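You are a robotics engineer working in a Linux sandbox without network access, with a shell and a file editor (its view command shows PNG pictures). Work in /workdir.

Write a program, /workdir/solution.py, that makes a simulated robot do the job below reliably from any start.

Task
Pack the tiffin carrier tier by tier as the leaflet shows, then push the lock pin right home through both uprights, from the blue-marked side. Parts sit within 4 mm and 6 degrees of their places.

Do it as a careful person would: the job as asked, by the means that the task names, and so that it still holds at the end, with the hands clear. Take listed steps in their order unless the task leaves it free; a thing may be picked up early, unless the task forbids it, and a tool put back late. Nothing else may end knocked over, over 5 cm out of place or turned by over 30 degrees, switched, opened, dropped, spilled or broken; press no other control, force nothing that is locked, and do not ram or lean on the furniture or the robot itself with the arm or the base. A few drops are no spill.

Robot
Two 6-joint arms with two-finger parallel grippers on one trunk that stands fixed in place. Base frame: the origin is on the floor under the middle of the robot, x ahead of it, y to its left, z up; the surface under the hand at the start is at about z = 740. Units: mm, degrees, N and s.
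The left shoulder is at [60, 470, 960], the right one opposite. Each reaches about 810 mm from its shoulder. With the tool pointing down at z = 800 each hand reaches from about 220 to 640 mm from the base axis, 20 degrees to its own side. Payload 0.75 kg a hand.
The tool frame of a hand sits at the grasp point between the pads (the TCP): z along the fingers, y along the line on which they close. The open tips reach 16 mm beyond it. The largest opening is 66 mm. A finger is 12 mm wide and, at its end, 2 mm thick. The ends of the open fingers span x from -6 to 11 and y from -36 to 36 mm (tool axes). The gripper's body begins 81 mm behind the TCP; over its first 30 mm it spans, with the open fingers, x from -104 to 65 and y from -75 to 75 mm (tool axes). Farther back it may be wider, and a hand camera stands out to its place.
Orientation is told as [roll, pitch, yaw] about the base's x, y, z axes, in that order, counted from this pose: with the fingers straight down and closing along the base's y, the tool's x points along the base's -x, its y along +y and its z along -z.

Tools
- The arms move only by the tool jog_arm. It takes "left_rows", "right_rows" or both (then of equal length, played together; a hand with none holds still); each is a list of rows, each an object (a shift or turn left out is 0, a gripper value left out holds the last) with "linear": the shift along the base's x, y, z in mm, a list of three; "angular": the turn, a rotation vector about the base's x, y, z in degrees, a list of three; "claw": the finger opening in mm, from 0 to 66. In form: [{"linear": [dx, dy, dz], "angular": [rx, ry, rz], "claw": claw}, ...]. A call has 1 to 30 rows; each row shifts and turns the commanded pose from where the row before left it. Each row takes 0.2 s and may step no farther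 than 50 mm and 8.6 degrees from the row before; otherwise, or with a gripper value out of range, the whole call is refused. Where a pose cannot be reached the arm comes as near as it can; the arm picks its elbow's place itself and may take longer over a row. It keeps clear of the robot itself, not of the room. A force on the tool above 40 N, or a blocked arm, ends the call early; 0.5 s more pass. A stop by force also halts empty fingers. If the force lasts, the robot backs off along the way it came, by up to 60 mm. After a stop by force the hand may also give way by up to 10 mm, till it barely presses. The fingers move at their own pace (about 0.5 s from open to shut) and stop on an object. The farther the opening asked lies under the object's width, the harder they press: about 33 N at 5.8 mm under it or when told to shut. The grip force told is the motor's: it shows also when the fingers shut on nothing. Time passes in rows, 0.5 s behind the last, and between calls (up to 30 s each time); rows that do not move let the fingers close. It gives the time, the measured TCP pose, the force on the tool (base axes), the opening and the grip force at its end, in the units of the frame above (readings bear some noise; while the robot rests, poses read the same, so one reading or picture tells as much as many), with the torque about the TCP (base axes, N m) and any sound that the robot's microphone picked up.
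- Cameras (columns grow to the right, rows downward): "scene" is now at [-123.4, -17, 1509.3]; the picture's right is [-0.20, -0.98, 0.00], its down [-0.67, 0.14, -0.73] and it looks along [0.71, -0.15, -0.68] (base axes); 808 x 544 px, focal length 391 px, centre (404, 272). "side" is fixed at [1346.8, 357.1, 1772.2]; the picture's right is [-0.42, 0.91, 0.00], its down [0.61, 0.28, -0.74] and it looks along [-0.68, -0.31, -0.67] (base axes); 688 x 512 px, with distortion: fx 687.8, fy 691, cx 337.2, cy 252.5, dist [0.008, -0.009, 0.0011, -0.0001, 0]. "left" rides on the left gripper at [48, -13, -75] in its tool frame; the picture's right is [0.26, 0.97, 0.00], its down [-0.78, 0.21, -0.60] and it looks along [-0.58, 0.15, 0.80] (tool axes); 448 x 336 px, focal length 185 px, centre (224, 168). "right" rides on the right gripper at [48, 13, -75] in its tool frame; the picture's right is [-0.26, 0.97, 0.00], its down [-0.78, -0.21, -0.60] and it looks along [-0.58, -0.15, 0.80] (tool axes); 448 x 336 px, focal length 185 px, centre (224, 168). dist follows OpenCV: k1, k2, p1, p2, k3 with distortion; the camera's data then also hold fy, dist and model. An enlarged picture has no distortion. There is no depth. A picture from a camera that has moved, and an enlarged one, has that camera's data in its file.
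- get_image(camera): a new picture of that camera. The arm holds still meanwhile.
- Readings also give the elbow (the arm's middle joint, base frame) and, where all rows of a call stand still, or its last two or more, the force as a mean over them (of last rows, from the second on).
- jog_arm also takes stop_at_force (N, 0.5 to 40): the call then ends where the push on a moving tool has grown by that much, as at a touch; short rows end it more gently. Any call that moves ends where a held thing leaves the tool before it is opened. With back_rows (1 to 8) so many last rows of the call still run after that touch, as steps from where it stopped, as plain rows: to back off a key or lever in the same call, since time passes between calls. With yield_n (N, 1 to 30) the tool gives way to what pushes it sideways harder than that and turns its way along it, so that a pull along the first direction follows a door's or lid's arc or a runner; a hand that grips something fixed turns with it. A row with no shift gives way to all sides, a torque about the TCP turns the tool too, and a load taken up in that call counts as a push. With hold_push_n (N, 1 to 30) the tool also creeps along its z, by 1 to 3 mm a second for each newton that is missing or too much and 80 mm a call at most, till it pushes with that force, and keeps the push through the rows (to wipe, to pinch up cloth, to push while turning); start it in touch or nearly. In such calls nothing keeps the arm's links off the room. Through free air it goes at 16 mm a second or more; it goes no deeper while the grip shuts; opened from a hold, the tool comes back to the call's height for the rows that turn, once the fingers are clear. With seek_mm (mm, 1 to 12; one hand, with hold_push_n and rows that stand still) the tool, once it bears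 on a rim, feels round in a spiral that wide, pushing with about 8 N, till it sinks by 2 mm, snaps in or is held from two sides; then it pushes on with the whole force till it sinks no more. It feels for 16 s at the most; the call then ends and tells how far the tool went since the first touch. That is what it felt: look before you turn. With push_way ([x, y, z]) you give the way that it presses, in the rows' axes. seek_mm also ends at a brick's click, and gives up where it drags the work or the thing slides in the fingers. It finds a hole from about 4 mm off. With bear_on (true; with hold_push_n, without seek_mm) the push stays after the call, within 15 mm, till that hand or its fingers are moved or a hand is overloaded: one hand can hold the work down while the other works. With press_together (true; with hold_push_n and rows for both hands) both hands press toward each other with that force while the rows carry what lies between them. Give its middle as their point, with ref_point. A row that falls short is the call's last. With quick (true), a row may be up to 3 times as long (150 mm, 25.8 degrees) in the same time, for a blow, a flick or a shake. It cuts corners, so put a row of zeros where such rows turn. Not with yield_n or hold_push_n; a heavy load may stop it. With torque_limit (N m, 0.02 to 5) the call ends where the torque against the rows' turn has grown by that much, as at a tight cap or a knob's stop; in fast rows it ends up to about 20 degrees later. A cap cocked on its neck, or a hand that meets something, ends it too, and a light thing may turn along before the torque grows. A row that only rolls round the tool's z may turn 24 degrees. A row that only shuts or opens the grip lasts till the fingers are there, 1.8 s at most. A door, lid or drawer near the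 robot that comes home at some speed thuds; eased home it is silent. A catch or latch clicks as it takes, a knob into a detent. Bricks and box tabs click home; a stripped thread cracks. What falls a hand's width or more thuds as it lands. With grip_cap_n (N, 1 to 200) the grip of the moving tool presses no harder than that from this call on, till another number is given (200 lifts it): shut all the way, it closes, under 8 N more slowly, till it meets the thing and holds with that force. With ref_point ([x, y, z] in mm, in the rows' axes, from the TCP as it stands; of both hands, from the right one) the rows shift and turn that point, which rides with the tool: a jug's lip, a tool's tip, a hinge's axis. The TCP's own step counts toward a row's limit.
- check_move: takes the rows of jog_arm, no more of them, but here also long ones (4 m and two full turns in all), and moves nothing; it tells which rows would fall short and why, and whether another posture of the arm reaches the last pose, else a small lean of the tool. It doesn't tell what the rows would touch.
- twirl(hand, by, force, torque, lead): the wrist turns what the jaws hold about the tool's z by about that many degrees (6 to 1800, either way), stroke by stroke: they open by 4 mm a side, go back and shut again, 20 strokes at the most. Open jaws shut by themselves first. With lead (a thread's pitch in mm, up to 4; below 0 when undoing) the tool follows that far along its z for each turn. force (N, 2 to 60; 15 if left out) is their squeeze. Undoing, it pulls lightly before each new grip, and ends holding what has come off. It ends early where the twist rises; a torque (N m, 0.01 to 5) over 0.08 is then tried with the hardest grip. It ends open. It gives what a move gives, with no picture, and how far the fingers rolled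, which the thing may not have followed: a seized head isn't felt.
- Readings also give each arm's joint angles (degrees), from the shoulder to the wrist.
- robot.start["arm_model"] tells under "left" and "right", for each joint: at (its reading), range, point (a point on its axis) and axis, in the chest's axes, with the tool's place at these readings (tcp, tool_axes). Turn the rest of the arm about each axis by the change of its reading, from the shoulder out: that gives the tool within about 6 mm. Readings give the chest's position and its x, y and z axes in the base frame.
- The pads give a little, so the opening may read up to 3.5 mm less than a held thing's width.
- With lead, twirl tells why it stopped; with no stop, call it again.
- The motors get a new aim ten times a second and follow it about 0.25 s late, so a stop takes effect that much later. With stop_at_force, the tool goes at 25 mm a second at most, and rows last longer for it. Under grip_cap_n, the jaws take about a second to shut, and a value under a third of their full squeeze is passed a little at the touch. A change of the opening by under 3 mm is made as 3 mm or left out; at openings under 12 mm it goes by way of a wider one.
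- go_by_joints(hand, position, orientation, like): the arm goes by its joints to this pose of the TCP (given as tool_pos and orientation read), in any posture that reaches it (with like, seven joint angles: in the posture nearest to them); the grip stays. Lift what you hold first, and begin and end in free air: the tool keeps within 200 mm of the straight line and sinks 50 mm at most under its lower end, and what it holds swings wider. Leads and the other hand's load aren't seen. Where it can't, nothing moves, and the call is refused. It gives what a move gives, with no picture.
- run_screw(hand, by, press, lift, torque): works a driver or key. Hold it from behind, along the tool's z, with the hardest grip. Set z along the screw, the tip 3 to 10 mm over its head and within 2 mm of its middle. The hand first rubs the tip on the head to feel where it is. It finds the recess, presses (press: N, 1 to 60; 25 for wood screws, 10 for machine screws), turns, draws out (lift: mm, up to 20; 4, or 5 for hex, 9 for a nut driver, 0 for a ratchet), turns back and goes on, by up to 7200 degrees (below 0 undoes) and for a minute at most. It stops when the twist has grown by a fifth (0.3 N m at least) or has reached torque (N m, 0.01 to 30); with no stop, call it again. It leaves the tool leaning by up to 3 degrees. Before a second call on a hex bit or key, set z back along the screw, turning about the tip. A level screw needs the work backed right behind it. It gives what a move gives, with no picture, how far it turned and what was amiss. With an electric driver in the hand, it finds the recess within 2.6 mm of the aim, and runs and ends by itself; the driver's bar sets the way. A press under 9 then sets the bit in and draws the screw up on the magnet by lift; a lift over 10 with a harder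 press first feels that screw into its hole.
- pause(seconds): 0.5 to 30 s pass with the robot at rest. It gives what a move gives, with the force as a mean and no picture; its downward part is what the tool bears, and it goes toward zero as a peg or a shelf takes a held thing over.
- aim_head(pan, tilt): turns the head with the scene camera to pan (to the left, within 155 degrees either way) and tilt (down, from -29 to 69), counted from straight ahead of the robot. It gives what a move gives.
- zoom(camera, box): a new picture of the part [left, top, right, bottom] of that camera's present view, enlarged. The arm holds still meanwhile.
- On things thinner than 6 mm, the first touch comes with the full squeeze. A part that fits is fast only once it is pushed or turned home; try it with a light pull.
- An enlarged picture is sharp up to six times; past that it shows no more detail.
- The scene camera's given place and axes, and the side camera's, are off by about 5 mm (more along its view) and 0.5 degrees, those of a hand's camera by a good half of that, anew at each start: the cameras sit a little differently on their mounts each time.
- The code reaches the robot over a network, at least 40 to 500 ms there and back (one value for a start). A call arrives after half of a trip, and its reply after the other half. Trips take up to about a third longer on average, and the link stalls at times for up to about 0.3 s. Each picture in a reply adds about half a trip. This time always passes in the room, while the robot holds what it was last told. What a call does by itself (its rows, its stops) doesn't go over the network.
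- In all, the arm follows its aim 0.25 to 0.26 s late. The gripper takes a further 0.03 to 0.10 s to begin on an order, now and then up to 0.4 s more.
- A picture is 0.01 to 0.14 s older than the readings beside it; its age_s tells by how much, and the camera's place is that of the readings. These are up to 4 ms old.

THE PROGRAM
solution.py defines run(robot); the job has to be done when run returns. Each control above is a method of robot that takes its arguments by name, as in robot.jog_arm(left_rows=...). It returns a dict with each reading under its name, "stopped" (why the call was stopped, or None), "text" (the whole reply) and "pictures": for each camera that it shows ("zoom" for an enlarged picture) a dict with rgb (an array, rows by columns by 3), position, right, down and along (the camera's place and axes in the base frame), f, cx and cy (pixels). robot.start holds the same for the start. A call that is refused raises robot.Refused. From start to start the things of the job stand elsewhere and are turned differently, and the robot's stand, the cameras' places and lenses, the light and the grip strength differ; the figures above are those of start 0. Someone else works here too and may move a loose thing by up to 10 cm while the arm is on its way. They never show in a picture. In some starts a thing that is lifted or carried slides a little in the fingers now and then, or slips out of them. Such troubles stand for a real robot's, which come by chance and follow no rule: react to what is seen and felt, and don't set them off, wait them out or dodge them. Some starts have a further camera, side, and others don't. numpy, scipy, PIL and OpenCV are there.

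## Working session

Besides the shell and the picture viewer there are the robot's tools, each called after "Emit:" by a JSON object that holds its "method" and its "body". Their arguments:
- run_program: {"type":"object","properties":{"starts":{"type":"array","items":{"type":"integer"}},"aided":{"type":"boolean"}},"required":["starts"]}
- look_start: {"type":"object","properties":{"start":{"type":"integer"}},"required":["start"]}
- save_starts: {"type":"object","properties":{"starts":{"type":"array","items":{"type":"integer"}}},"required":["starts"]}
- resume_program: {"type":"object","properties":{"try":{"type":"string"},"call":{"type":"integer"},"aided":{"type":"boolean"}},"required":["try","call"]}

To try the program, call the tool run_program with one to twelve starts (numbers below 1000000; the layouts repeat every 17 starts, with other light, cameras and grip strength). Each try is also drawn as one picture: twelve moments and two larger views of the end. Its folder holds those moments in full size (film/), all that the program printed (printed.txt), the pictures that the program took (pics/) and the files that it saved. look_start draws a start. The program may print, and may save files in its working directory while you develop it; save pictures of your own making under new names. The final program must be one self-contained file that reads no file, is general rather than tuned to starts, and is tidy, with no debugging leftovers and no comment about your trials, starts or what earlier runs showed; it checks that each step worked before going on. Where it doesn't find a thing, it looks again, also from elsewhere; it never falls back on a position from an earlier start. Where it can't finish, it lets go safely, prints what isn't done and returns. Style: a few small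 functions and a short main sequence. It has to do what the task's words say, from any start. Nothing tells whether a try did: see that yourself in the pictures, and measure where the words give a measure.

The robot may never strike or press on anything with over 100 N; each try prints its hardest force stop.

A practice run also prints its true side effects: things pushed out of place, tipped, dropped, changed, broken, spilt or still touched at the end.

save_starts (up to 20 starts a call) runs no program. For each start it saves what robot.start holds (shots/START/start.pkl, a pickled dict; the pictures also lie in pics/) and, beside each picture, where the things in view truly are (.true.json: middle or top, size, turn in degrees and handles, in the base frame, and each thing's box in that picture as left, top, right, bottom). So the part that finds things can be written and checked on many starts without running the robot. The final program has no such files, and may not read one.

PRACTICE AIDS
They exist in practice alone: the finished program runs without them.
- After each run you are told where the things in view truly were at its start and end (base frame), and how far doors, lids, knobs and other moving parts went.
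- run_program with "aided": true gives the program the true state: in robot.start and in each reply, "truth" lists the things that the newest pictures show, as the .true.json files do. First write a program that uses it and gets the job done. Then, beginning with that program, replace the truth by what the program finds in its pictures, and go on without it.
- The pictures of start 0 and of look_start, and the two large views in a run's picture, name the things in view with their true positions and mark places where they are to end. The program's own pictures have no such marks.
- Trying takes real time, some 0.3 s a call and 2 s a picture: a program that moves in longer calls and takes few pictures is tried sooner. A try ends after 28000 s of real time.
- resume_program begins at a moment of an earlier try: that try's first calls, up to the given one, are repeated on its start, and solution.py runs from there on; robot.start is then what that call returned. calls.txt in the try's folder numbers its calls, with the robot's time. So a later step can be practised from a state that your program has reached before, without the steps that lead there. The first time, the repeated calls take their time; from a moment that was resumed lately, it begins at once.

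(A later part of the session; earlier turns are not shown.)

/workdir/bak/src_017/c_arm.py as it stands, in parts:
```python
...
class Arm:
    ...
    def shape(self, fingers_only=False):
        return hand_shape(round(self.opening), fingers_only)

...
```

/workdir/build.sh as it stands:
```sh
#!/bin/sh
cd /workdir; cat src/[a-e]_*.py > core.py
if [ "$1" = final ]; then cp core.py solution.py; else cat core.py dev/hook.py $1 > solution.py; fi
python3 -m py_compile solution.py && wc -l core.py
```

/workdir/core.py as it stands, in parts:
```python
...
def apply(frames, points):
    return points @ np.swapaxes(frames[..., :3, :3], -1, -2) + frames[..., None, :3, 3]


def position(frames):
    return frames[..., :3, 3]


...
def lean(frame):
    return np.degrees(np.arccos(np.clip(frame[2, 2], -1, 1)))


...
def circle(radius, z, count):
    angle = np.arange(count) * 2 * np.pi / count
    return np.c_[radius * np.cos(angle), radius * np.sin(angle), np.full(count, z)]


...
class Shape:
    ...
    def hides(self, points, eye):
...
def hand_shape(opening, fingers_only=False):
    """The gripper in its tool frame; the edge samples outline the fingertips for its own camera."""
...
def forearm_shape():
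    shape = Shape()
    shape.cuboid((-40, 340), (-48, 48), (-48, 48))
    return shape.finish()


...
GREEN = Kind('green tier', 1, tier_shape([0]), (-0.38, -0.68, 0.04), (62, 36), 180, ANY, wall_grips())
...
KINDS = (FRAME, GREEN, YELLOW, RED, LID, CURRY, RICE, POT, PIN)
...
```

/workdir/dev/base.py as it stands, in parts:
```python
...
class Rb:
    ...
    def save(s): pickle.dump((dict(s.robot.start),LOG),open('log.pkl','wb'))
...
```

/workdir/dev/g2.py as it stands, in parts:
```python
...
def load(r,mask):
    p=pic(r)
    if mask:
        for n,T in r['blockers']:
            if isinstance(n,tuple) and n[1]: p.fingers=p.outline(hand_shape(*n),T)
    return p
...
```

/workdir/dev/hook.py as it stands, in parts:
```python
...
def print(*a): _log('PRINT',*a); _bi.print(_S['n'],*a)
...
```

```bash
cd /workdir && ls runs/049_start209/pics | sed -n '1,12p'; ls runs/049_start209/pics | grep -c png; ls runs/049_start209/pics | grep scene.png | tr '\n' ' '; echo; ls runs/049_start209/film; cat dev/hook.py
```

```text
000_left.json
000_left.png
000_right.json
000_right.png
000_scene.json
000_scene.png
000_side.json
000_side.png
001_left.json
001_left.png
002_right.json
002_right.png
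544
000_scene.png 004_scene.png 011_scene.png 075_scene.png 119_scene.png 173_scene.png 227_scene.png 281_scene.png 346_scene.png 429_scene.png 617_scene.png 743_scene.png 885_scene.png 
00_0s.png
01_48s.png
02_102s.png
03_199s.png
04_294s.png
05_441s.png
06_630s.png
07_749s.png
08_929s.png
09_1179s.png
10_1463s.png
11_1713s.png


# ---- development logging
import time as _time, traceback as _tb, pickle as _pk, builtins as _bi
np.set_printoptions(precision=1,suppress=True,linewidth=220)
_L=open('log.txt','w'); _S=dict(n=0,truth={},pic=None,t=0,data=None,cell=None,fits=[],draw=[])
def _log(*a): _bi.print('%3d %4.0f'%(_S['n'],_S['t']),*a,file=_L,flush=True)
def print(*a): _log('PRINT',*a); _bi.print(_S['n'],*a)
_N={'frame':'tiffin frame','lid':'tiffin lid'}
def _true(part):
    T=part.pose(); k=part.kind; c=T@np.r_[{'frame':(0,0,89.5),'lid':(0,0,13),'rice box':(0,3.1,17),'curry box':(0,3.1,17),'chutney pot':(0,0,17),'lock pin':(78,0,0)}.get(k.name,(0,0,24)),1]
    ts=_S['truth'].get(_N.get(k.name,k.name))
    if not ts: return 'at %s h%.0f l%.0f'%(position(T),heading(T),lean(T))
    t=min(ts,key=lambda t:norm(t['centre']-c[:3])); m=180 if 'tier' in k.name else 360
    return 'err %s h%.1f l%.1f/%d'%(c[:3]-t['centre'],((heading(T)-t['yaw']+m/2)%m-m/2)*(k.turn>1),lean(T),t['tilt'])
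def _flush():
    if _S['data'] is None: return
    im=_S['data']['rgb'].astype(float); im=np.ascontiguousarray((np.clip(im/max(np.percentile(im,98),1),0,1)**.8*255).astype(np.uint8))
    if _S['draw']:
        for u,ok in _S['draw']:
            for p in u-.5: cv2.circle(im,tuple(int(v) for v in np.round(p*16)),14,(255,0,255) if ok else (0,255,255),-1,cv2.LINE_AA,4)
        cv2.putText(im,str(_S['pic']),(4,18),0,.6,(255,255,0),2); cv2.imwrite('o%04d.jpg'%_S['pic'],im[...,::-1],[1,80])
    _S['draw']=[]; _S['data']=None
class _Robot:
    def __init__(s,r): s.r=r; s.start=r.start; s.Refused=r.Refused
    def __getattr__(s,name):
        def f(**k):
            r=getattr(s.r,name)(**k); _S['n']+=1; _S['t']=r.get('t',_S['t'])
            if r.get('truth'):
                d={}
                for t in r['truth']: d.setdefault(t['name'],[]).append(t)
                _S['truth'].update(d)
            if r['pictures'] and name in('zoom','get_image'):
                _flush(); _S['data']=list(r['pictures'].values())[0]; _S['pic']=_S['n']
            if name=='jog_arm':
                ex=[l for l in r['text'].split('\n') if not l.startswith(('left_','right_','chest','head','t:','left j','right j','taken'))]
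                if ex: _log('TEXT',ex)
                h='left' if 'left_rows' in k else 'right'; _S['F']=r[h+'_force']
            return r
        return f
def _wrap(obj,name,before=None,after=None):
    f=obj[name] if isinstance(obj,dict) else getattr(obj,name)
    def g(*a,**k):
        if before: before(*a,**k)
        r=f(*a,**k)
        if after: after(r,*a,**k)
        return r
    obj.__setitem__(name,g) if isinstance(obj,dict) else setattr(obj,name,g)
_G=globals()
_fs=fit_shape
def fit_shape(picture,shape,start,spread,blockers,solid=True):
    r=_fs(picture,shape,start,spread,blockers,solid)
    _S['fits'].append((r,picture,shape,start,spread,blockers,solid)); return r
def _show(tag,ok,part=None,camera=None):
    F=_S['fits']; _S['fits']=[]
    if not F: return
    r,pic,shape,start,spread,blockers,solid=max(F,key=lambda f:f[0].score)
    P,_=visible(pic,shape,r.pose,blockers+[(shape,r.pose)]*solid); _S['draw'].append((pic.project(apply(r.pose,P)),ok))
    _log('  ',tag,ok,'sc',' '.join('%.2f'%x for x in sorted([f[0].score for f in F])[::-1][:3]),'n',r.count,'d',twist(start,r.pose),_true(part) if part else '')
    names={id(k.shape):k.name for k in KINDS}
    _REC.append(dict(pic=_S['pic'],tag=tag,ok=ok,kind=names.get(id(shape)),start=start,spread=spread,pose=r.pose,score=r.score,blockers=[(names.get(id(s)) or s.tag,T) for s,T in blockers],truth=dict(_S['truth']),cam=camera.pose() if camera else None,f=pic.focal,c=pic.centre))
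_REC=[]
_hs=hand_shape
def hand_shape(o,f=False):
    s=_hs(o,f); s.tag=(o,f); return s
forearm_shape().tag='forearm'
def _dump(cell,name):
    st=dict(stock=[(p.known,p.known and p.pose(),p.holder and (p.holder.hand if isinstance(p.holder,Arm) else cell.stock.index(p.holder)),p.moves) for p in cell.stock],fences=cell.fences,
        arms=[(a.joints,a.opening,[cell.belief[k].copy() for k in a.keys()]) for a in cell.arms],view=cell.view and (cell.view.picture.rgb.astype(np.uint8),cell.view.picture.focal,cell.view.picture.centre,cell.view.camera,{cell.stock.index(p):np.packbits(o) for p,o in cell.view.outlines.items()}))
    _pk.dump(st,open(name,'wb'))
_wrap(Cell,'measure',after=lambda r,s,c,p,part:_show('%s/%s'%(c.name,part.kind.name),r,part,c))
_wrap(Cell,'find',after=lambda r,s,c,part,places,*a:_show('find %s %s %s x%d'%(c.name,part.kind.name,places[0],len(places)),bool(r),part if r else None,c))
_wrap(Cell,'calibrate',after=lambda r,s,arm:_show('fingers',arm.calibrated))
_wrap(Cell,'__init__',after=lambda r,s,robot:_S.update(cell=s))
_wrap(Cell,'survey',after=lambda r,s:(_log('SURVEY missing',[p.kind.name for p in s.stock if not p.known],'fences',len(s.fences)),_dump(s,'cell%04d.pkl'%_S['n'])))
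_wrap(Arm,'follow',after=lambda r,s,path,free=True:_log(' move',s.hand,len(path),'to',position(s.pose()),'miss',position(s.pose())-position(s.pose_at(path[-1])),twist(s.pose_at(path[-1]),s.pose())[3:],'q',s.joints.round(),'F',_S['F'],'o',s.opening))
_SERVO=[]
_wrap(Arm,'follow',before=lambda s,path,free=True:_S.update(b=dict(j0=s.joints.copy(),way0=s.way.copy(),trim0=s.trim.copy())),after=lambda r,s,path,free=True:_SERVO.append(dict(_S['b'],n=_S['n'],hand=s.hand,path=np.array(path),free=free,j1=s.joints.copy(),way1=s.way.copy(),aim=joints_for(s.shoulder,s.aim),held=(_S['cell'].held(s) or None) and _S['cell'].held(s).kind.name,F=_S['F'])))
_wrap(Arm,'claw',after=lambda r,s,o:_log(' claw',o,s.opening))
def _pl(p): return p and ('%.1f'%p.cost,p.part.kind.name,p.arm.hand,'lean %.0f'%(180-lean(p.grip.tool)),p.grip.width,position(p.part.pose()),position(seat_pose(p.seat,p.part)),'%.0f'%heading(seat_pose(p.seat,p.part)),'in' if p.seat.holder else 'table %.1f'%p.seat.cost)
_wrap(_G,'choose',after=lambda p,cell,parts,seats,*a,**k:_log('  choose',parts[0].kind.name,len(seats),_pl(p),k or ''))
_wrap(_G,'next_plan',before=lambda *a:_S.update(c0=_time.process_time()),after=lambda p,cell,kind:(_log('PLAN',_pl(p),'cpu %.0f'%(_time.process_time()-_S['c0'])),(not p or p.cost>5) and _dump(cell,'cell%04d.pkl'%_S['n'])))
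_wrap(_G,'tightness',after=lambda r,*a:_log('  tight %.0f'%r))
_wrap(_G,'seated',after=lambda r,part,seat,**k:_log('SEATED' if k['sideways']<6 else 'seated',part.kind.name,r,twist(seat_pose(seat,part),part.pose()),'TRUE',[(t['centre'],t['yaw'],t['tilt'],t['foot_top_z']) for n in ('tiffin frame',_N.get(part.kind.name,part.kind.name)) for t in _S['truth'].get(n,[]) if norm(t['centre'][:2]-position(part.pose())[:2])<90]))
for _n in('pick','put_in','set_down','let_go','regroup','park','line_up','unload','search_for'): _wrap(_G,_n,before=lambda *a,_n=_n,**k:_log(_n.upper(),*[x.kind.name if isinstance(x,Part) else x for x in a if isinstance(x,(Part,int,float))]))
_run=run
def run(robot):
    t0=_time.time(); c0=_time.process_time()
    try: _run(_Robot(robot))
    except BaseException:
        _log(_tb.format_exc()); _bi.print(_tb.format_exc()[-120:])
    _flush(); _pk.dump(_REC,open('rec.pkl','wb')); _pk.dump(_SERVO,open('servo.pkl','wb')); _log('END real %.0f cpu %.0f'%(_time.time()-t0,_time.process_time()-c0))
_wrap(_G,'orient',before=lambda *a:_log('ORIENT'))
_wrap(Cell,'find_swung',after=lambda r,s,p:_log('PRINT find_swung',r,_true(p)))
```

```bash
cd /workdir && P=runs/049_start209/pics; python3 - <<'EOF'
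from PIL import Image, ImageDraw
P='/workdir/runs/049_start209/pics/'
ns=['011','075','119','173','227','281','346','429']
W=Image.new('RGB',(1500,1240))
for i,n in enumerate(ns):
    im=Image.open(P+n+'_scene.png'); 
    c=im.crop((200,170,700,375)).resize((750,310),Image.LANCZOS); ImageDraw.Draw(c).text((4,4),n,fill='yellow'); W.paste(c,(i%2*750,i//2*310))
W.save('/workdir/m.png')
EOF
sed -n '165,290p' runs/049_start209/calls.txt | awk '{printf "%s:%s:%s ", $1,$2,substr($4,1,4)}'
```

```text
165:250.8:jog_ 166:250.9:zoom 167:252.5:jog_ 168:255.0:jog_ 169:255.1:zoom 170:261.3:jog_ 171:261.5:zoom 172:262.0:zoom 173:264.7:jog_ 174:264.9:zoom 175:265.4:zoom 176:267.5:jog_ 177:267.7:zoom 178:268.2:zoom 179:270.4:jog_ 180:271.8:jog_ 181:275.1:jog_ 182:275.2:zoom 183:275.7:zoom 184:282.7:jog_ 185:285.7:jog_ 186:285.8:zoom 187:289.2:zoom 188:289.5:zoom 189:289.8:zoom 190:290.1:zoom 191:290.8:zoom 192:291.1:zoom 193:291.4:zoom 194:291.9:zoom 195:292.2:zoom 196:292.7:zoom 197:293.4:zoom 198:293.7:zoom 199:293.9:get_ 200:294.2:zoom 201:296.7:zoom 202:298.8:zoom 203:300.9:zoom 204:302.9:zoom 205:305.1:zoom 206:314.1:jog_ 207:315.5:jog_ 208:316.7:jog_ 209:316.8:zoom 210:319.4:jog_ 211:319.6:zoom 212:322.2:jog_ 213:322.4:zoom 214:324.2:jog_ 215:326.6:jog_ 216:326.7:zoom 217:334.2:jog_ 218:337.6:jog_ 219:337.8:zoom 220:338.1:zoom 221:338.6:zoom 222:340.5:jog_ 223:342.8:jog_ 224:342.9:zoom 225:343.4:zoom 226:350.2:jog_ 227:351.4:jog_ 228:351.6:zoom 229:352.0:zoom 230:354.7:jog_ 231:354.9:zoom 232:355.2:zoom 233:357.1:jog_ 234:358.3:jog_ 235:359.6:jog_ 236:360.8:jog_ 237:360.9:zoom 238:361.3:zoom 239:363.1:jog_ 240:364.4:jog_ 241:365.6:jog_ 242:366.8:jog_ 243:367.0:zoom 244:367.4:zoom 245:369.0:jog_ 246:372.2:jog_ 247:372.4:zoom 248:372.9:zoom 249:373.2:get_ 250:373.6:zoom 251:374.2:zoom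 252:374.6:zoom 253:375.0:zoom 254:379.8:zoom 255:384.2:zoom 256:393.9:jog_ 257:395.3:jog_ 258:395.4:get_ 259:395.7:zoom 260:396.3:zoom 261:400.4:zoom 262:404.0:zoom 263:408.1:zoom 264:417.9:jog_ 265:430.3:jog_ 266:437.1:jog_ 267:440.9:jog_ 268:447.6:jog_ 269:449.7:jog_ 270:451.1:jog_ 271:451.2:zoom 272:454.2:jog_ 273:454.4:zoom 274:457.0:jog_ 275:457.1:zoom 276:458.5:jog_ 277:459.9:jog_ 278:462.4:jog_ 279:462.5:zoom 280:472.1:jog_ 281:472.2:zoom 282:472.8:zoom 283:475.8:jog_ 284:476.0:zoom 285:476.5:zoom 286:478.8:jog_ 287:478.9:zoom 288:479.4:zoom 289:481.6:jog_ 290:483.9:jog_ 
```

View /workdir/m.png

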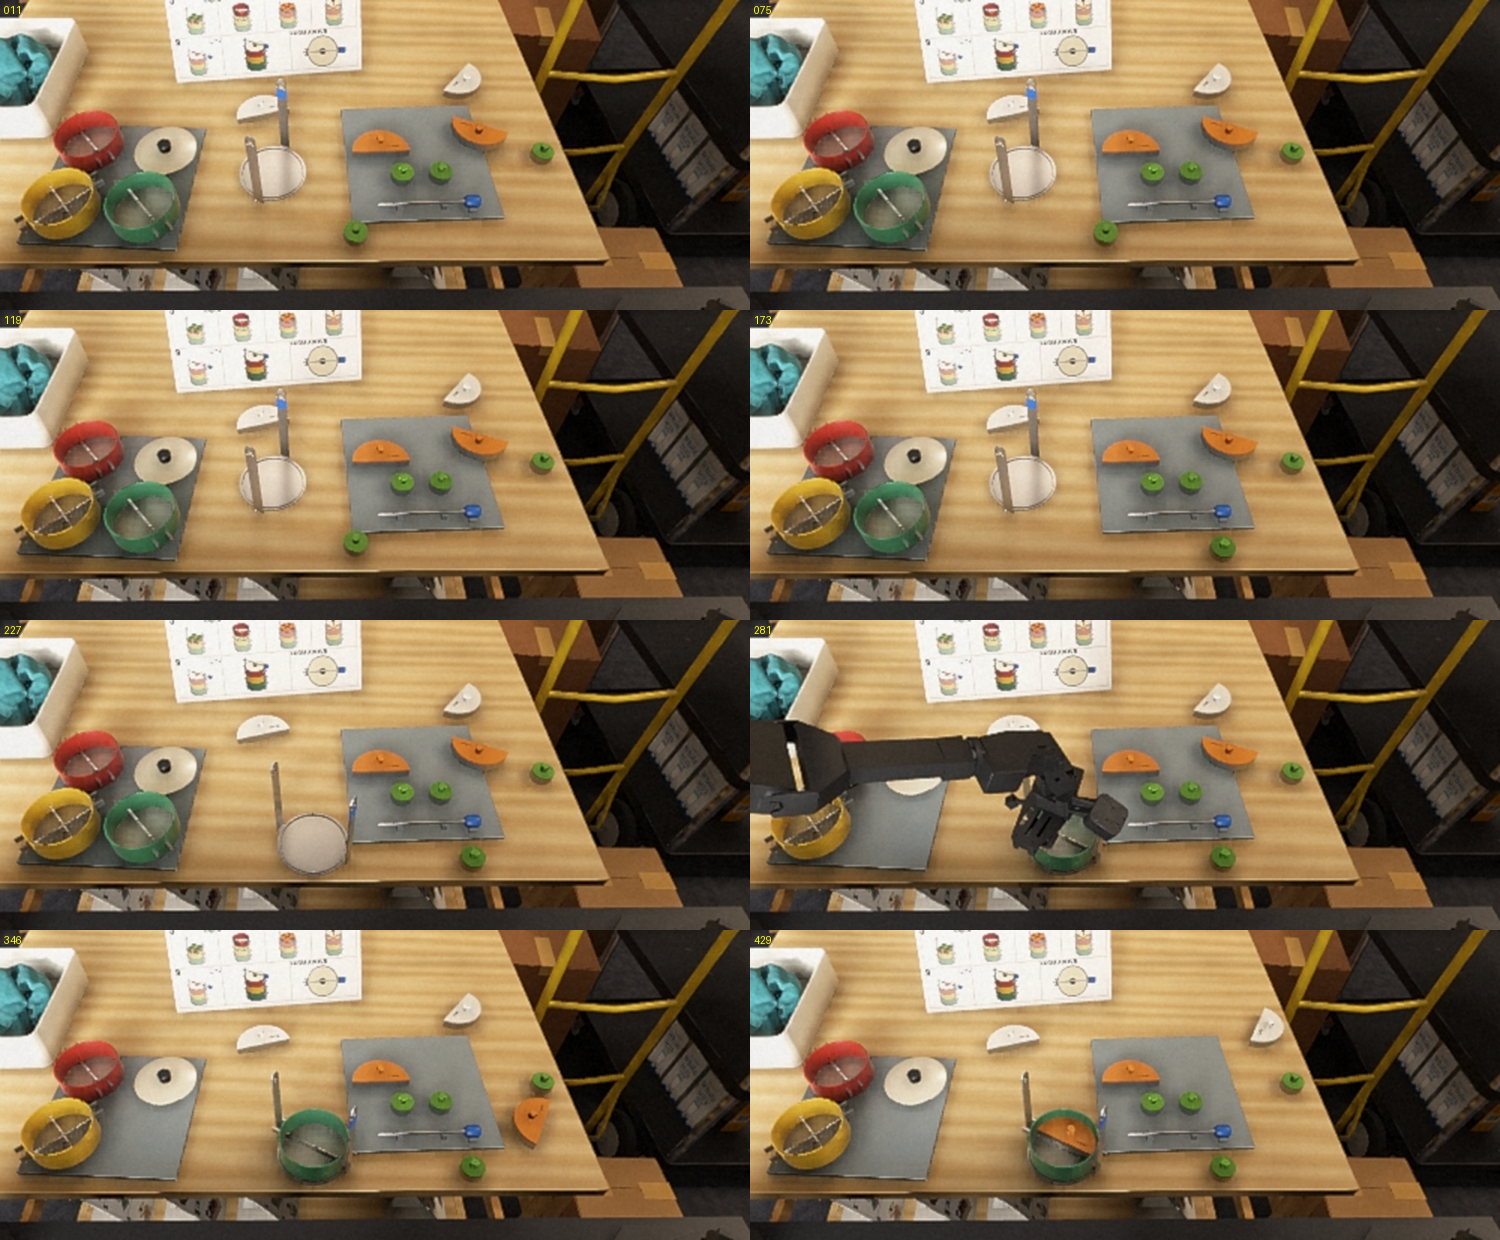

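```bash
cd /workdir && cat > dev/stop_green.py <<'EOF'
LEAFLET=(GREEN,)
EOF
./build.sh dev/stop_green.py
```

```text
1842 core.py
```

Emit:
{"method": "run_program", "body": {"starts": [209], "aided": true}}

```text
start 209: the program ran to its end; ended at 396 s after 271 calls; force stops 0; side effects: none; picture: runs/050_start209/film.png
truly, at the start (base frame, mm): tiffin frame middle [457.0, 74.0, 829.0], turned -19.0 degrees; green tier middle [360.0, 295.0, 773.0], turned 42.0 degrees; rice box middle [623.0, 105.0, 757.0], turned -74.0 degrees; rice box middle [689.0, -343.0, 757.0], turned 141.0 degrees; yellow tier middle [368.0, 440.0, 773.0], turned -48.0 degrees; chutney pot middle [316.0, -75.0, 757.0], turned -37.0 degrees; chutney pot middle [435.0, -169.0, 766.0], turned -88.0 degrees; chutney pot middle [437.0, -241.0, 766.0], turned -88.0 degrees; chutney pot middle [490.0, -448.0, 757.0], turned 171.0 degrees; red tier middle [514.0, 432.0, 773.0], turned 42.0 degrees; curry box middle [512.0, -133.0, 766.0], turned -89.0 degrees; curry box middle [528.0, -328.0, 766.0], turned 66.0 degrees; tiffin lid middle [506.0, 286.0, 762.0], turned -93.0 degrees; lock pin middle [372.0, -208.0, 761.0], turned 94.0 degrees; pot board middle [484.0, -203.0, 750.0], turned -88.0 degrees; tier board middle [437.0, 363.0, 744.0], turned -93.0 degrees
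truly, at the end (base frame, mm): tiffin frame middle [345.0, -1.0, 829.0], turned -117.0 degrees; green tier middle [346.0, 1.0, 768.0], turned -116.0 degrees; rice box middle [623.0, 105.0, 757.0], turned -74.0 degrees; rice box middle [689.0, -343.0, 757.0], turned 141.0 degrees; yellow tier middle [368.0, 440.0, 773.0], turned -48.0 degrees; chutney pot middle [305.0, -273.0, 757.0], turned -66.0 degrees; chutney pot middle [435.0, -169.0, 766.0], turned -88.0 degrees; chutney pot middle [437.0, -241.0, 766.0], turned -88.0 degrees; chutney pot middle [490.0, -448.0, 757.0], turned 171.0 degrees; red tier middle [514.0, 432.0, 773.0], turned 42.0 degrees; curry box middle [512.0, -133.0, 766.0], turned -89.0 degrees; curry box middle [528.0, -328.0, 766.0], turned 66.0 degrees; tiffin lid middle [506.0, 286.0, 762.0], turned -93.0 degrees; lock pin middle [372.0, -208.0, 761.0], turned 94.0 degrees
163 Looking again: the frame is not under the hand
271 The carrier is packed and locked.
```

```bash
cd /workdir && grep -E "find |SURVEY|PLAN" runs/050_start209/log.txt | cut -c1-190 | head -90
```

```text
 11   20    find scene green tier [370.6 303.  745. ] x1 True sc 0.76 0.76 0.76 n 294 d [-3.2  0.6  4.3 -0.   0.  -0. ] err [ 4.2 -4.  -3.2] h-0.4 l0.0/0
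 12   20    find scene yellow tier [377.1 442.3 745. ] x1 True sc 0.82 0.82 0.82 n 345 d [-0.1  2.5  3.4  0.2  0.  -1.8] err [ 5.  -2.9 -3.4] h-0.3 l0.0/0
 13   20    find scene red tier [525.5 434.  745. ] x1 True sc 0.76 0.76 0.76 n 282 d [-2.2  0.3  2.1 -0.   0.   0. ] err [ 5.5 -3.5 -3.7] h-0.4 l0.0/0
 14   20    find scene lid [510.9 280.1 745. ] x1 True sc 0.85 0.85 0.85 n 154 d [ 9.9  7.7  3.5  8.1 -7.9  0. ] err [ 5.5 -3.4 -3.9] h0.0 l0.0/0
 15   20    find scene curry box [ 532.6 -338.7  745. ] x1 True sc 0.70 0.70 0.70 n 183 d [ 3.3  5.2  7.4 -0.   0.  -3.1] err [ 3.6 -5.3 -2.7] h0.2 l0.0/0
 16   20    find scene curry box [ 512.2 -141.3  745. ] x1 True sc 0.76 0.76 0.76 n 171 d [ -2.6  -5.9   5.5 -23.1   7.4   1.9] err [ 3.7 -5.5 -3.1] h0.2 l0.0/0
 17   20    find scene rice box [ 684.7 -342.9  745. ] x1 True sc 0.65 0.65 0.65 n 156 d [-3.3  0.7  0.5  7.7 -0.1  2. ] err [-5.2 -2.2  5.1] h-0.4 l0.0/0
 18   20    find scene rice box [613.5 106.7 745. ] x1 False sc 0.56 0.56 0.55 n 148 d [-2.3 -6.1  4.8 -4.4  0.2 -0.2] 
 19   20    find scene rice box [754.8 -38.5 745. ] x1 False sc 0.43 0.42 0.42 n 190 d [-2.9  1.5 -0.5  1.6  1.7  0.8] 
 20   20    find scene rice box [667.7 557.9 745. ] x1 False sc 0.45 0.44 0.44 n 190 d [17.1  6.9 -9.   0.3 -0.3 -0.2] 
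 21   20    find scene rice box [780.7 560.  745. ] x1 False sc 0.40 0.40 0.39 n 192 d [-1.5  1.5 -0.4  1.5  0.   0. ] 
 22   20    find scene rice box [722.6 256.5 745. ] x1 False sc 0.49 0.49 0.47 n 176 d [ 3.3 -0.   0.9  0.1 -0.  -0. ] 
 23   20    find scene rice box [ 576.7 -100.9  745. ] x1 False sc 0.32 0.32 0.32 n 143 d [-1.4  0.1 -3.5 -0.  -0.  -0. ] 
 24   20    find scene chutney pot [313.7 -78.9 745. ] x1 True sc 0.77 0.77 0.77 n 136 d [  6.3  -1.1 -10.8   0.1  -0.    0. ] err [ 0.2 -4.   2.9] h0.0 l0.0/0
 25   20    find scene chutney pot [ 438.1 -173.5  745. ] x1 True sc 0.67 0.67 0.67 n 139 d [ 2.6  3.1 -0.3  7.8 -0.3  0. ] err [ 4.9 -5.  -4. ] h0.0 l0.0/0
 26   20    find scene chutney pot [ 485.1 -447.1  745. ] x1 True sc 0.76 0.76 0.76 n 138 d [ 10.8 -16.6  -9.4 -15.8   7.7   0. ] err [-0.9 -3.3  3. ] h-0.0 l0.0/0
 27   20    find scene chutney pot [ 439.5 -245.2  745. ] x1 True sc 0.71 0.71 0.71 n 139 d [ 4.6  9.2  1.  23.7 -0.1  0.1] err [ 5.1 -5.8 -4.3] h0.0 l0.0/0
 28   20    find scene lock pin [ 375.7 -291.3  745. ] x1 True sc 0.79 0.79 0.79 n 142 d [ 0.7 -5.1 -2.6 -0.  -2.9  4. ] err [ 4.7 -6.4 -4.2] h-2.8 l0.0/90
 28   20 SURVEY missing ['rice box'] fences 1938
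 63   89    find scene rice box [614.9 107.5 745. ] x1 False sc 0.57 0.57 0.57 n 151 d [-2.2 -6.   7.6 -4.4  0.4 -0.2] 
 64   89    find scene rice box [755.2 -35.2 745. ] x1 False sc 0.43 0.42 0.42 n 166 d [ 2.5 -4.4 -5.  -2.5 -1.5  1.1] 
 65   89    find scene rice box [677.5 559.7 745. ] x1 False sc 0.46 0.46 0.46 n 163 d [-8.3  0.2 -0.3  0.2 -0.1  0.3] 
 66   89    find scene rice box [725.5 257.5 745. ] x1 False sc 0.48 0.48 0.48 n 178 d [ 2.1 -0.   0.8  0.3  0.1 -0. ] 
 67   89    find scene rice box [ 576.8 -100.7  745. ] x1 False sc 0.32 0.32 0.32 n 168 d [ 2.3 -0.5  1.1 -1.2 -1.4 -0.8] 
 68   89    find scene rice box [567.4 562.3 745. ] x1 False sc 0.51 0.51 0.46 n 193 d [ 0.7 -0.2 -0.1 -0.6  0.1  0.2] 
 68   89 SURVEY missing ['rice box'] fences 1947
103  132    find scene rice box [614.9 107.4 745. ] x1 False sc 0.57 0.56 0.56 n 151 d [-2.5 -8.3 10.2 -4.7  0.6 -0. ] 
104  132    find scene rice box [755.  -35.2 745. ] x1 False sc 0.45 0.44 0.44 n 183 d [ 2.2 19.2 22.6  0.1 -0.2 -0.1] 
105  132    find scene rice box [677.8 559.7 745. ] x1 False sc 0.44 0.44 0.44 n 177 d [ 4.   3.8 -1.5  0.   0.   0.1] 
106  132    find scene rice box [783.6 560.9 745. ] x1 False sc 0.38 0.38 0.37 n 174 d [-5.1 -9.4  9.1 -0.3  0.   0. ] 
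107  132    find scene rice box [725.1 257.1 745. ] x1 False sc 0.46 0.45 0.45 n 175 d [-12.   19.8 -31.   -3.   -1.1  -2.1] 
108  132    find scene rice box [ 576.1 -100.2  745. ] x1 False sc 0.33 0.32 0.32 n 141 d [-4.  -0.8 -3.8 -1.6 -4.7  0.5] 
108  132 SURVEY missing ['rice box'] fences 1938
108  132 PLAN ('0.1', 'chutney pot', 'right', 'lean 0', 15, array([317.3, -78.3, 741. ]), array([ 310., -282.,  740.]), '-30', 'table 0.1') cpu 1
120  170 PLAN ('0.1', 'chutney pot', 'right', 'lean 0', 15, array([314.9, -77.8, 763.8]), array([ 310., -282.,  740.]), '-30', 'table 0.1') cpu 1
151  199    find scene rice box [615.9 106.1 745. ] x1 False sc 0.56 0.56 0.56 n 148 d [-1.1 -2.   6.4 11.4  0.4  0. ] 
152  199    find scene rice box [757.6 -38.3 745. ] x1 False sc 0.44 0.43 0.43 n 188 d [-1.5  0.3 -0.1  1.3  0.5  0.5] 
153  199    find scene rice box [676.8 558.7 745. ] x1 False sc 0.42 0.41 0.41 n 177 d [-2.9 -1.4  2.3  1.2 -0.1 -0.6] 
154  199    find scene rice box [785.8 560.7 745. ] x1 False sc 0.36 0.36 0.36 n 175 d [-3.3 -2.3  4.5  4.4  0.6  0.7] 
155  199    find scene rice box [725.5 256.5 745. ] x1 False sc 0.48 0.48 0.48 n 177 d [ 3.8 -0.1  1.3 -0.  -0.   0. ] 
156  199    find scene rice box [ 578.4 -102.2  745. ] x1 False sc 0.32 0.32 0.32 n 166 d [ 6.2 -0.2  4.9 -0.  -0.  -0. ] 
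156  199 SURVEY missing ['rice box'] fences 1938
156  199 PLAN ('2.6', 'frame', 'left', 'lean 0', 3, array([460. ,  68.9, 740. ]), array([346.,  -6., 740.]), '-120', 'table 2.3') cpu 1
180  243    find scene rice box [620.5  84.1 745. ] x1 True sc 0.63 0.63 0.62 n 152 d [ 0.8  3.2  0.3  0.  -0.1 -0.6] err [-1.7 -5.9  5.1] h-0.7 l0.0/0
180  243 SURVEY missing [] fences 1938
180  243 PLAN ('2.6', 'frame', 'left', 'lean 0', 3, array([440.6, 136.1, 740. ]), array([346.,  -6., 740.]), '-120', 'table 2.3') cpu 0
191  273 PLAN ('2.3', 'frame', 'left', 'lean 1', 3, array([434. , 141.1, 758.1]), array([346.,  -6., 740.]), '-120', 'table 2.3') cpu 0
222  304 SURVEY missing [] fences 1650
222  304 PLAN ('0.1', 'green tier', 'left', 'lean 0', 2, array([363.5, 289.3, 748.7]), array([347.3,  -5.9, 744. ]), '-120', 'in') cpu 0
234  333 PLAN ('0.0', 'green tier', 'left', 'lean 1', 2, array([363.8, 287.9, 771.3]), array([347.3,  -5.9, 744. ]), '-120', 'in') cpu 0
```

```bash
cd /workdir && python3 - <<'EOF'
from PIL import Image, ImageDraw
import glob,os
P='/workdir/runs/049_start209/pics/'
fs=sorted(glob.glob(P+'*.png'))
sel=[f for f in fs if 11<int(os.path.basename(f)[:3])<=46]+[f for f in fs if 227<int(os.path.basename(f)[:3])<=234]+[f for f in fs if 281<int(os.path.basename(f)[:3])<=305]
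W=Image.new('RGB',(1600,160*((len(sel)+9)//10)))
for i,f in enumerate(sel):
    im=Image.open(f); im.thumbnail((158,158)); ImageDraw.Draw(im).text((2,2),os.path.basename(f)[:9],fill='yellow'); W.paste(im,(i%10*160,i//10*160))
W.save('/workdir/m.png')
EOF
```

```text
(no output)
```

View /workdir/m.png

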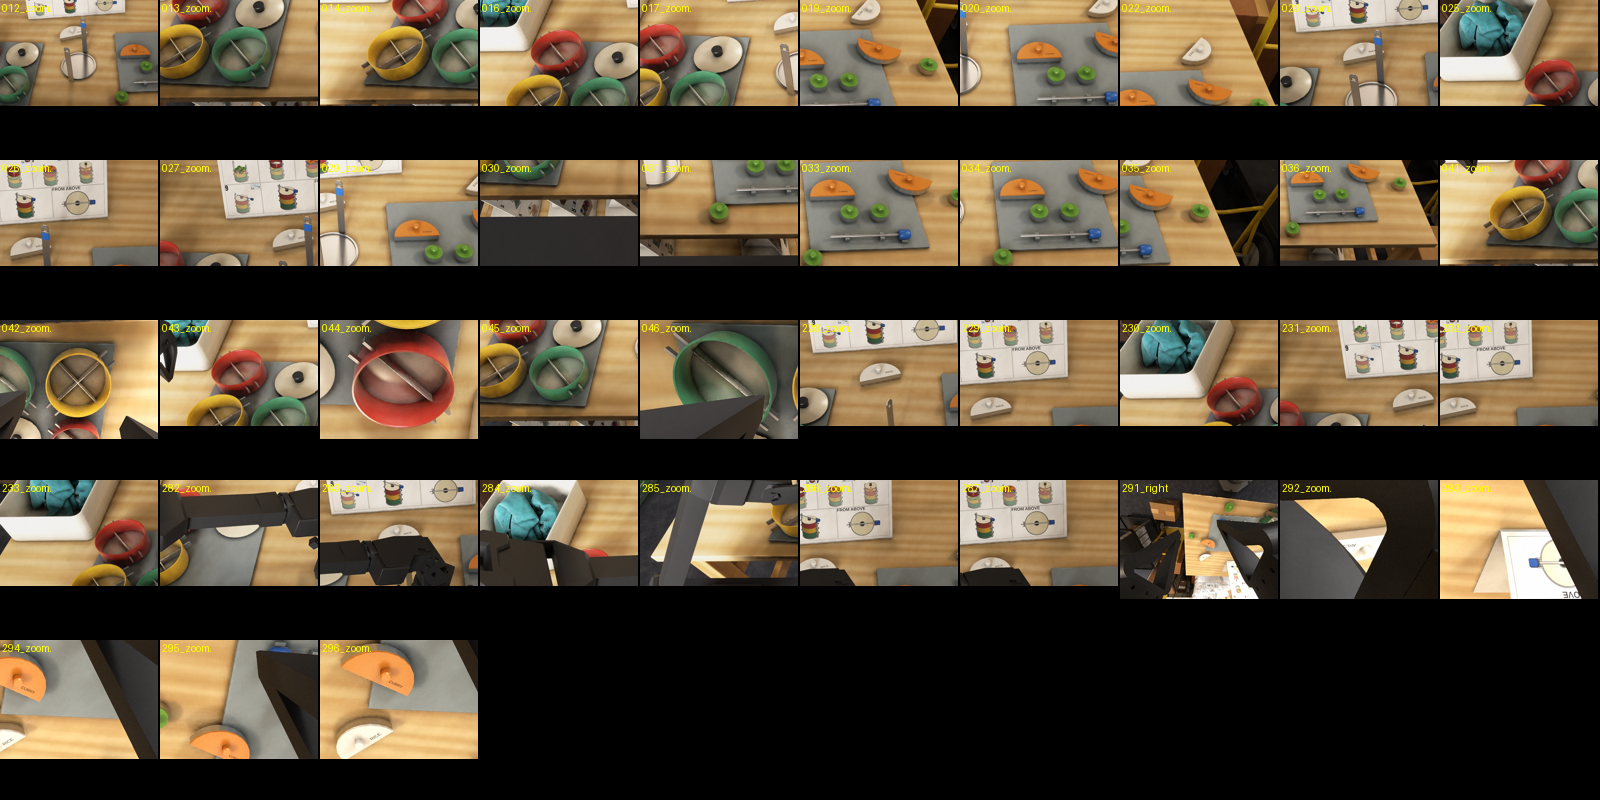

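```bash
cd /workdir && ls -d runs/04[0-7]* | wc -l; ls -d runs/* | sed 's/_start.*//' | uniq -c | tr '\n' ' '; df -h . | tail -1; sed -n '/^class Camera/,/^class Arm/p' src/c_arm.py; cat > dev/col0.py <<'EOF'
import sys,glob,pickle,os; sys.path.insert(0,'/workdir')
from core import *
from PIL import Image,ImageDraw
out=[]
for d in sorted(glob.glob('/workdir/runs/0[2-4]*')):
    if not os.path.exists(d+'/rec.pkl'): continue
    try: R=pickle.load(open(d+'/rec.pkl','rb'))
    except Exception as e: continue
    for r in R:
        if r['ok'] and r['kind'] in('rice box','curry box') and r['cam'] is not None and lean(r['cam']@r['pose'])>55 and (r['tag'].startswith('find')):
            out.append((d,r['pic'],r['kind'],lean(r['cam']@r['pose']),r['tag']))
for o in out: print(o)
EOF
python3 dev/col0.py | cut -c1-150 | head -40
```

```text
74
      1 runs/002       1 runs/003       1 runs/004       1 runs/005       1 runs/006       1 runs/007       1 runs/008       1 runs/009       3 runs/010       2 runs/011       2 runs/012       9 runs/013       2 runs/014       2 runs/015       2 runs/016       8 runs/017       2 runs/018       8 runs/019       1 runs/020       8 runs/021       9 runs/022      11 runs/023       4 runs/024       1 runs/025       1 runs/026       1 runs/027       1 runs/028       1 runs/029       1 runs/030      12 runs/031      12 runs/032      12 runs/033       2 runs/034       1 runs/035       1 runs/036       1 runs/037       2 runs/038       2 runs/039      12 runs/040       2 runs/041       2 runs/042      12 runs/043      12 runs/044      12 runs/045      12 runs/046      10 runs/047      12 runs/048      12 runs/049       1 runs/050 /dev/vda        252G   34G   49G  41% /
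class Camera:
    """The head camera, or the one that rides on an arm."""

    def __init__(self, name, robot, belief, arm=None):
        self.name, self.robot, self.belief, self.arm = name, robot, belief, arm
        data = robot.get_image(camera=name)['pictures'][name]
        self.lens = Picture(data)
        self.mount = inv(arm.reading) @ camera_pose(data) if arm else camera_pose(data)
        belief.reset(self, (2, 2, 3, 0.25, 0.25, 0.25) if arm else (4, 4, 7, 0.4, 0.4, 0.4))

    def pose(self):
        frame = self.mount @ pose(*self.belief[self])
        return self.arm.pose() @ frame if self.arm else frame

    def keys(self):
        return [self] + (self.arm.keys() if self.arm else [])

    def overview(self):
        return Picture(self.robot.get_image(camera=self.name)['pictures'][self.name])

    def zoom(self, low, high):
        """An enlarged picture that covers this box of pixels as far as it is in view."""
        size = self.lens.size
        low, high = np.clip(low, 0, size), np.clip(high, 0, size)
        half = size / 2 * np.clip(((high - low) / size).max(), 1 / 6, 0.99)
        middle = np.clip((low + high) / 2, half, size - half)
        box = np.r_[middle - half, middle + half].round(2).tolist()
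        return Picture(self.robot.zoom(camera=self.name, box=box)['pictures']['zoom'])


class Arm:
('/workdir/runs/028_start3', 24, 'rice box', np.float64(89.77938439243904), 'find scene rice box [270.6 148.7 745. ] x1')
('/workdir/runs/029_start8', 54, 'rice box', np.float64(136.00064624186018), 'find scene curry box [ 403.3 -505.6  745. ] x1')
('/workdir/runs/029_start8', 93, 'rice box', np.float64(140.83050325316958), 'find scene rice box [ 405.1 -505.9  745. ] x1')
('/workdir/runs/030_start8', 12, 'rice box', np.float64(89.69328015340838), 'find scene curry box [439.4 621.1 745. ] x1')
('/workdir/runs/030_start8', 13, 'rice box', np.float64(89.91423361222796), 'find scene curry box [343.8 139.9 745. ] x1')
```

```bash
cd /workdir && python3 - <<'EOF'
from PIL import Image, ImageDraw
W=Image.new('RGB',(1600,720))
for i,(d,n) in enumerate([('028_start3',24),('029_start8',54),('029_start8',93),('030_start8',12),('030_start8',13)]):
    im=Image.open('/workdir/runs/%s/o%04d.jpg'%(d,n)); im.thumbnail((530,356)); W.paste(im,(i%3*533,i//3*360))
im=Image.open('/workdir/runs/049_start209/pics/228_zoom.png'); im.thumbnail((530,356)); W.paste(im,(1066,360))
W.save('/workdir/m.png')
EOF
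ls runs/047_start165/pics | sed -n '20,26p'; ls dev; grep -n "find scene" runs/047_start165/log.txt | head -3 | cut -c1-100
```

```text
013_zoom.png
014_zoom.json
014_zoom.png
016_zoom.json
016_zoom.png
017_zoom.json
017_zoom.png
acc.py
an1.py
an2.py
an3.py
an4.py
an5.py
an6.py
an7.py
an8.py
ba.py
ba2.py
base.py
blobb.py
cellio.py
cellplan.py
check.py
col.py
col0.py
col2.py
drift.py
e1.py
e2.py
e3.py
e4.py
e5.py
e6.py
e7.py
ed.py
f1.py
fake.py
far.py
far2.py
feat.py
findb.py
findv.py
fing.py
first.py
first2.py
g1.py
g2.py
g3.py
g4.py
hook.py
jumps.py
lay.py
lid2.py
lid3.py
m1.py
moved.py
pin.py
pin2.py
pin3.py
plan1.py
plan2.py
plan3.py
plot.py
r1.py
r2.py
r3.py
r4.py
rep.py
right.py
room.py
s.sh
scale.py
scores.py
servo.py
shapefit.py
slide.py
stop_green.py
strange.py
stretch.py
sum.py
t1.py
topple.py
unused.py
vis.py
9: 11   21    find scene green tier [390.7 306.9 745. ] x1 True sc 0.80 0.80 0.80 n 298 d [-2.6  3.1
10: 12   21    find scene yellow tier [383.8 553.  745. ] x1 True sc 0.87 0.87 0.87 n 321 d [-0.3 -1
11: 13   21    find scene red tier [587. 489. 745.] x1 True sc 0.80 0.80 0.80 n 284 d [-4.8  1.   3.
```

View /workdir/m.png

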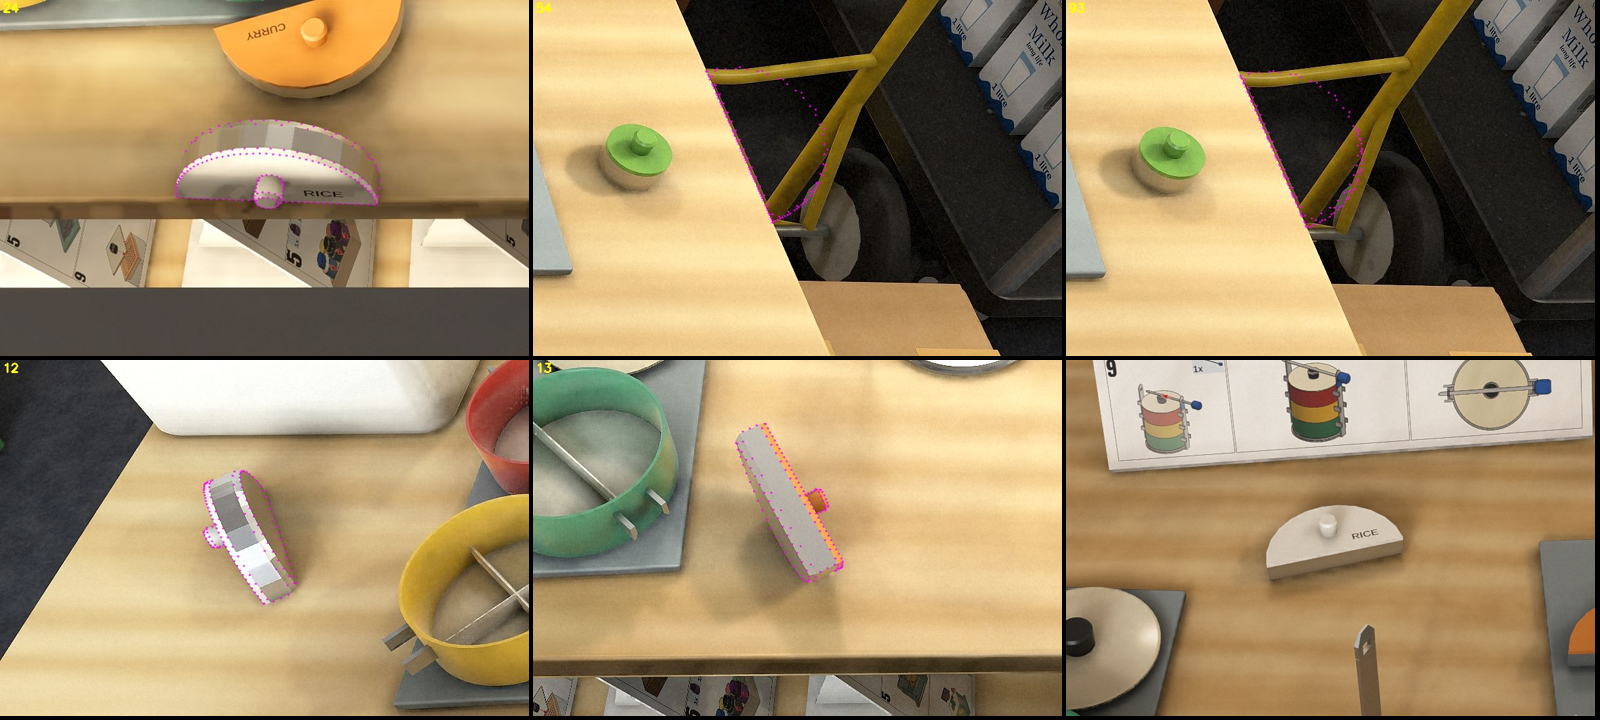

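```bash
cd /workdir && cat > dev/col3.py <<'EOF'
import sys,glob,pickle,os; sys.path.insert(0,'/workdir')
from core import *
from PIL import Image
K={k.name:k for k in KINDS}
def shape_of(n): return K[n].shape if n in K else forearm_shape() if n=='forearm' else hand_shape(*n)
PAINT={'box':np.vstack([circle(13,21,16),circle(19,21,16),circle(3,34,4)]),'pot':np.vstack([circle(11,21,16),circle(17,21,16),circle(3,34,4)]),
 'tier':np.vstack([circle(60.1,40,18),circle(57.8,40,18)]),'lid':np.vstack([circle(30,7,18),circle(45,7,18)])}
out=[]
for d in sorted(sum((glob.glob('/workdir/runs/%s_*'%n) for n in sys.argv[1:]),[])):
    R=pickle.load(open(d+'/rec.pkl','rb'))
    calls=[int(l.split()[0]) for l in open(d+'/calls.txt') if l.split()[3] in('zoom','get_image')]
    fs=[f for f in sorted(glob.glob(d+'/pics/*.png'),key=lambda f:int(os.path.basename(f).split('_')[0])) if not os.path.basename(f).startswith('000')]
    if len(fs)!=len(calls): print(d,len(fs),len(calls))
    M=dict(zip(calls,fs)); last=None
    for r in R:
        if not r['ok'] or r['kind'] is None or r['pic'] not in M: continue
        name=next((k.name for k in KINDS if k.name in r['tag']),None)
        P=next((v for k,v in PAINT.items() if k in name),None)
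        if P is None: continue
        if last!=r['pic']: rgb=np.asarray(Image.open(M[r['pic']]).convert('RGB'),np.float32); last=r['pic']
        seen=apply(r['pose'],P); px=seen[:,:2]/seen[:,2:]*r['f']+r['c']
        ok=(px>3).all(1)&(px<np.array(rgb.shape[1::-1])-3).all(1)
        for s,T in [(shape_of(n),T) for n,T in r['blockers']]+[(K[name].shape,r['pose'])]:
            ok&=~s.hides(apply(inv(T),seen),position(inv(T)))
        if ok.sum()<1: out.append((d,r['pic'],name,r['tag'],0,np.zeros(3),np.zeros((0,3)))); continue
        c=rgb[px[ok,1].astype(int),px[ok,0].astype(int)]
        out.append((d,r['pic'],name,r['tag'],ok.sum(),np.median(c,0),c))
pickle.dump(out,open('/workdir/dev/col3.pkl','wb'))
EOF
time python3 dev/col3.py 043 044 046 047 050
python3 - <<'EOF'
import pickle,numpy as np
np.set_printoptions(precision=2,suppress=True,linewidth=200)
O=pickle.load(open('/workdir/dev/col3.pkl','rb'))
for name in sorted({o[2] for o in O}):
  for cam in('scene','hand'):
    S=[o for o in O if o[2]==name and ('scene' in o[3])==(cam=='scene')]
    G=[o for o in S if o[4]>=8]
    t=np.array([np.median(np.log(o[6][:,[0,2]]+8)-np.log(o[6][:,[1]]+8),0) for o in G])
    print('%-12s %-5s n %5d (%5d few)'%(name,cam,len(G),len(S)-len(G)),'r/g',np.percentile(t[:,0],[0,.5,5,50,95,99.5,100]),'b/g',np.percentile(t[:,1],[0,.5,5,50,95,99.5,100]))
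EOF
```

```text
chutney pot  scene n  2119 (  159 few) r/g [-0.47 -0.45 -0.41 -0.33 -0.18 -0.04  0.12] b/g [-1.12 -1.07 -1.02 -0.9  -0.63 -0.47 -0.34]
chutney pot  hand  n  2345 (    0 few) r/g [-0.52 -0.5  -0.42 -0.33 -0.24 -0.17 -0.12] b/g [-1.25 -1.17 -1.03 -0.89 -0.63 -0.43 -0.32]
curry box    scene n  1179 (   80 few) r/g [0.34 0.36 0.44 0.54 0.61 0.66 0.68] b/g [-1.14 -1.1  -1.04 -0.86 -0.52 -0.4  -0.33]
curry box    hand  n  1140 (    0 few) r/g [0.23 0.38 0.45 0.56 0.64 0.69 0.71] b/g [-1.15 -1.1  -1.02 -0.88 -0.68 -0.48 -0.33]
green tier   scene n   851 (  445 few) r/g [-0.59 -0.56 -0.49 -0.32 -0.08  0.01  0.06] b/g [-0.54 -0.52 -0.47 -0.37 -0.28 -0.24 -0.23]
green tier   hand  n   786 (  597 few) r/g [-0.64 -0.54 -0.48 -0.28 -0.06  0.13  0.27] b/g [-0.75 -0.62 -0.43 -0.34 -0.26 -0.2  -0.18]
lid          scene n   628 (    2 few) r/g [-0.   -0.    0.01  0.07  0.13  0.16  0.16] b/g [-0.26 -0.26 -0.21 -0.15 -0.09 -0.07 -0.07]
lid          hand  n   492 (    0 few) r/g [-0.09 -0.09  0.    0.06  0.1   0.15  0.15] b/g [-0.4  -0.39 -0.23 -0.15 -0.09 -0.02 -0.01]
red tier     scene n  1649 (  224 few) r/g [0.51 0.58 0.7  0.89 1.04 1.1  1.15] b/g [-0.49 -0.45 -0.4  -0.29 -0.19 -0.14 -0.12]
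red tier     hand  n   574 (  895 few) r/g [0.37 0.45 0.59 0.85 1.15 1.23 1.26] b/g [-0.67 -0.61 -0.52 -0.26 -0.15 -0.06 -0.01]
rice box     scene n  1139 (  106 few) r/g [-0.03 -0.02 -0.01  0.05  0.11  0.15  0.17] b/g [-0.22 -0.2  -0.17 -0.1  -0.04 -0.    0.  ]
rice box     hand  n  1501 (    0 few) r/g [-0.09 -0.08 -0.02  0.06  0.1   0.14  0.16] b/g [-0.22 -0.19 -0.17 -0.1  -0.04 -0.01  0.  ]
yellow tier  scene n  1522 (  333 few) r/g [-0.    0.04  0.1   0.21  0.32  0.36  0.37] b/g [-1.34 -1.3  -1.22 -1.   -0.69 -0.52 -0.39]
yellow tier  hand  n   974 (  883 few) r/g [0.01 0.05 0.14 0.25 0.34 0.37 0.56] b/g [-1.66 -1.53 -1.36 -1.06 -0.79 -0.59 -0.41]
real	4m55.803s
user	4m34.602s
sys	0m10.181s
```

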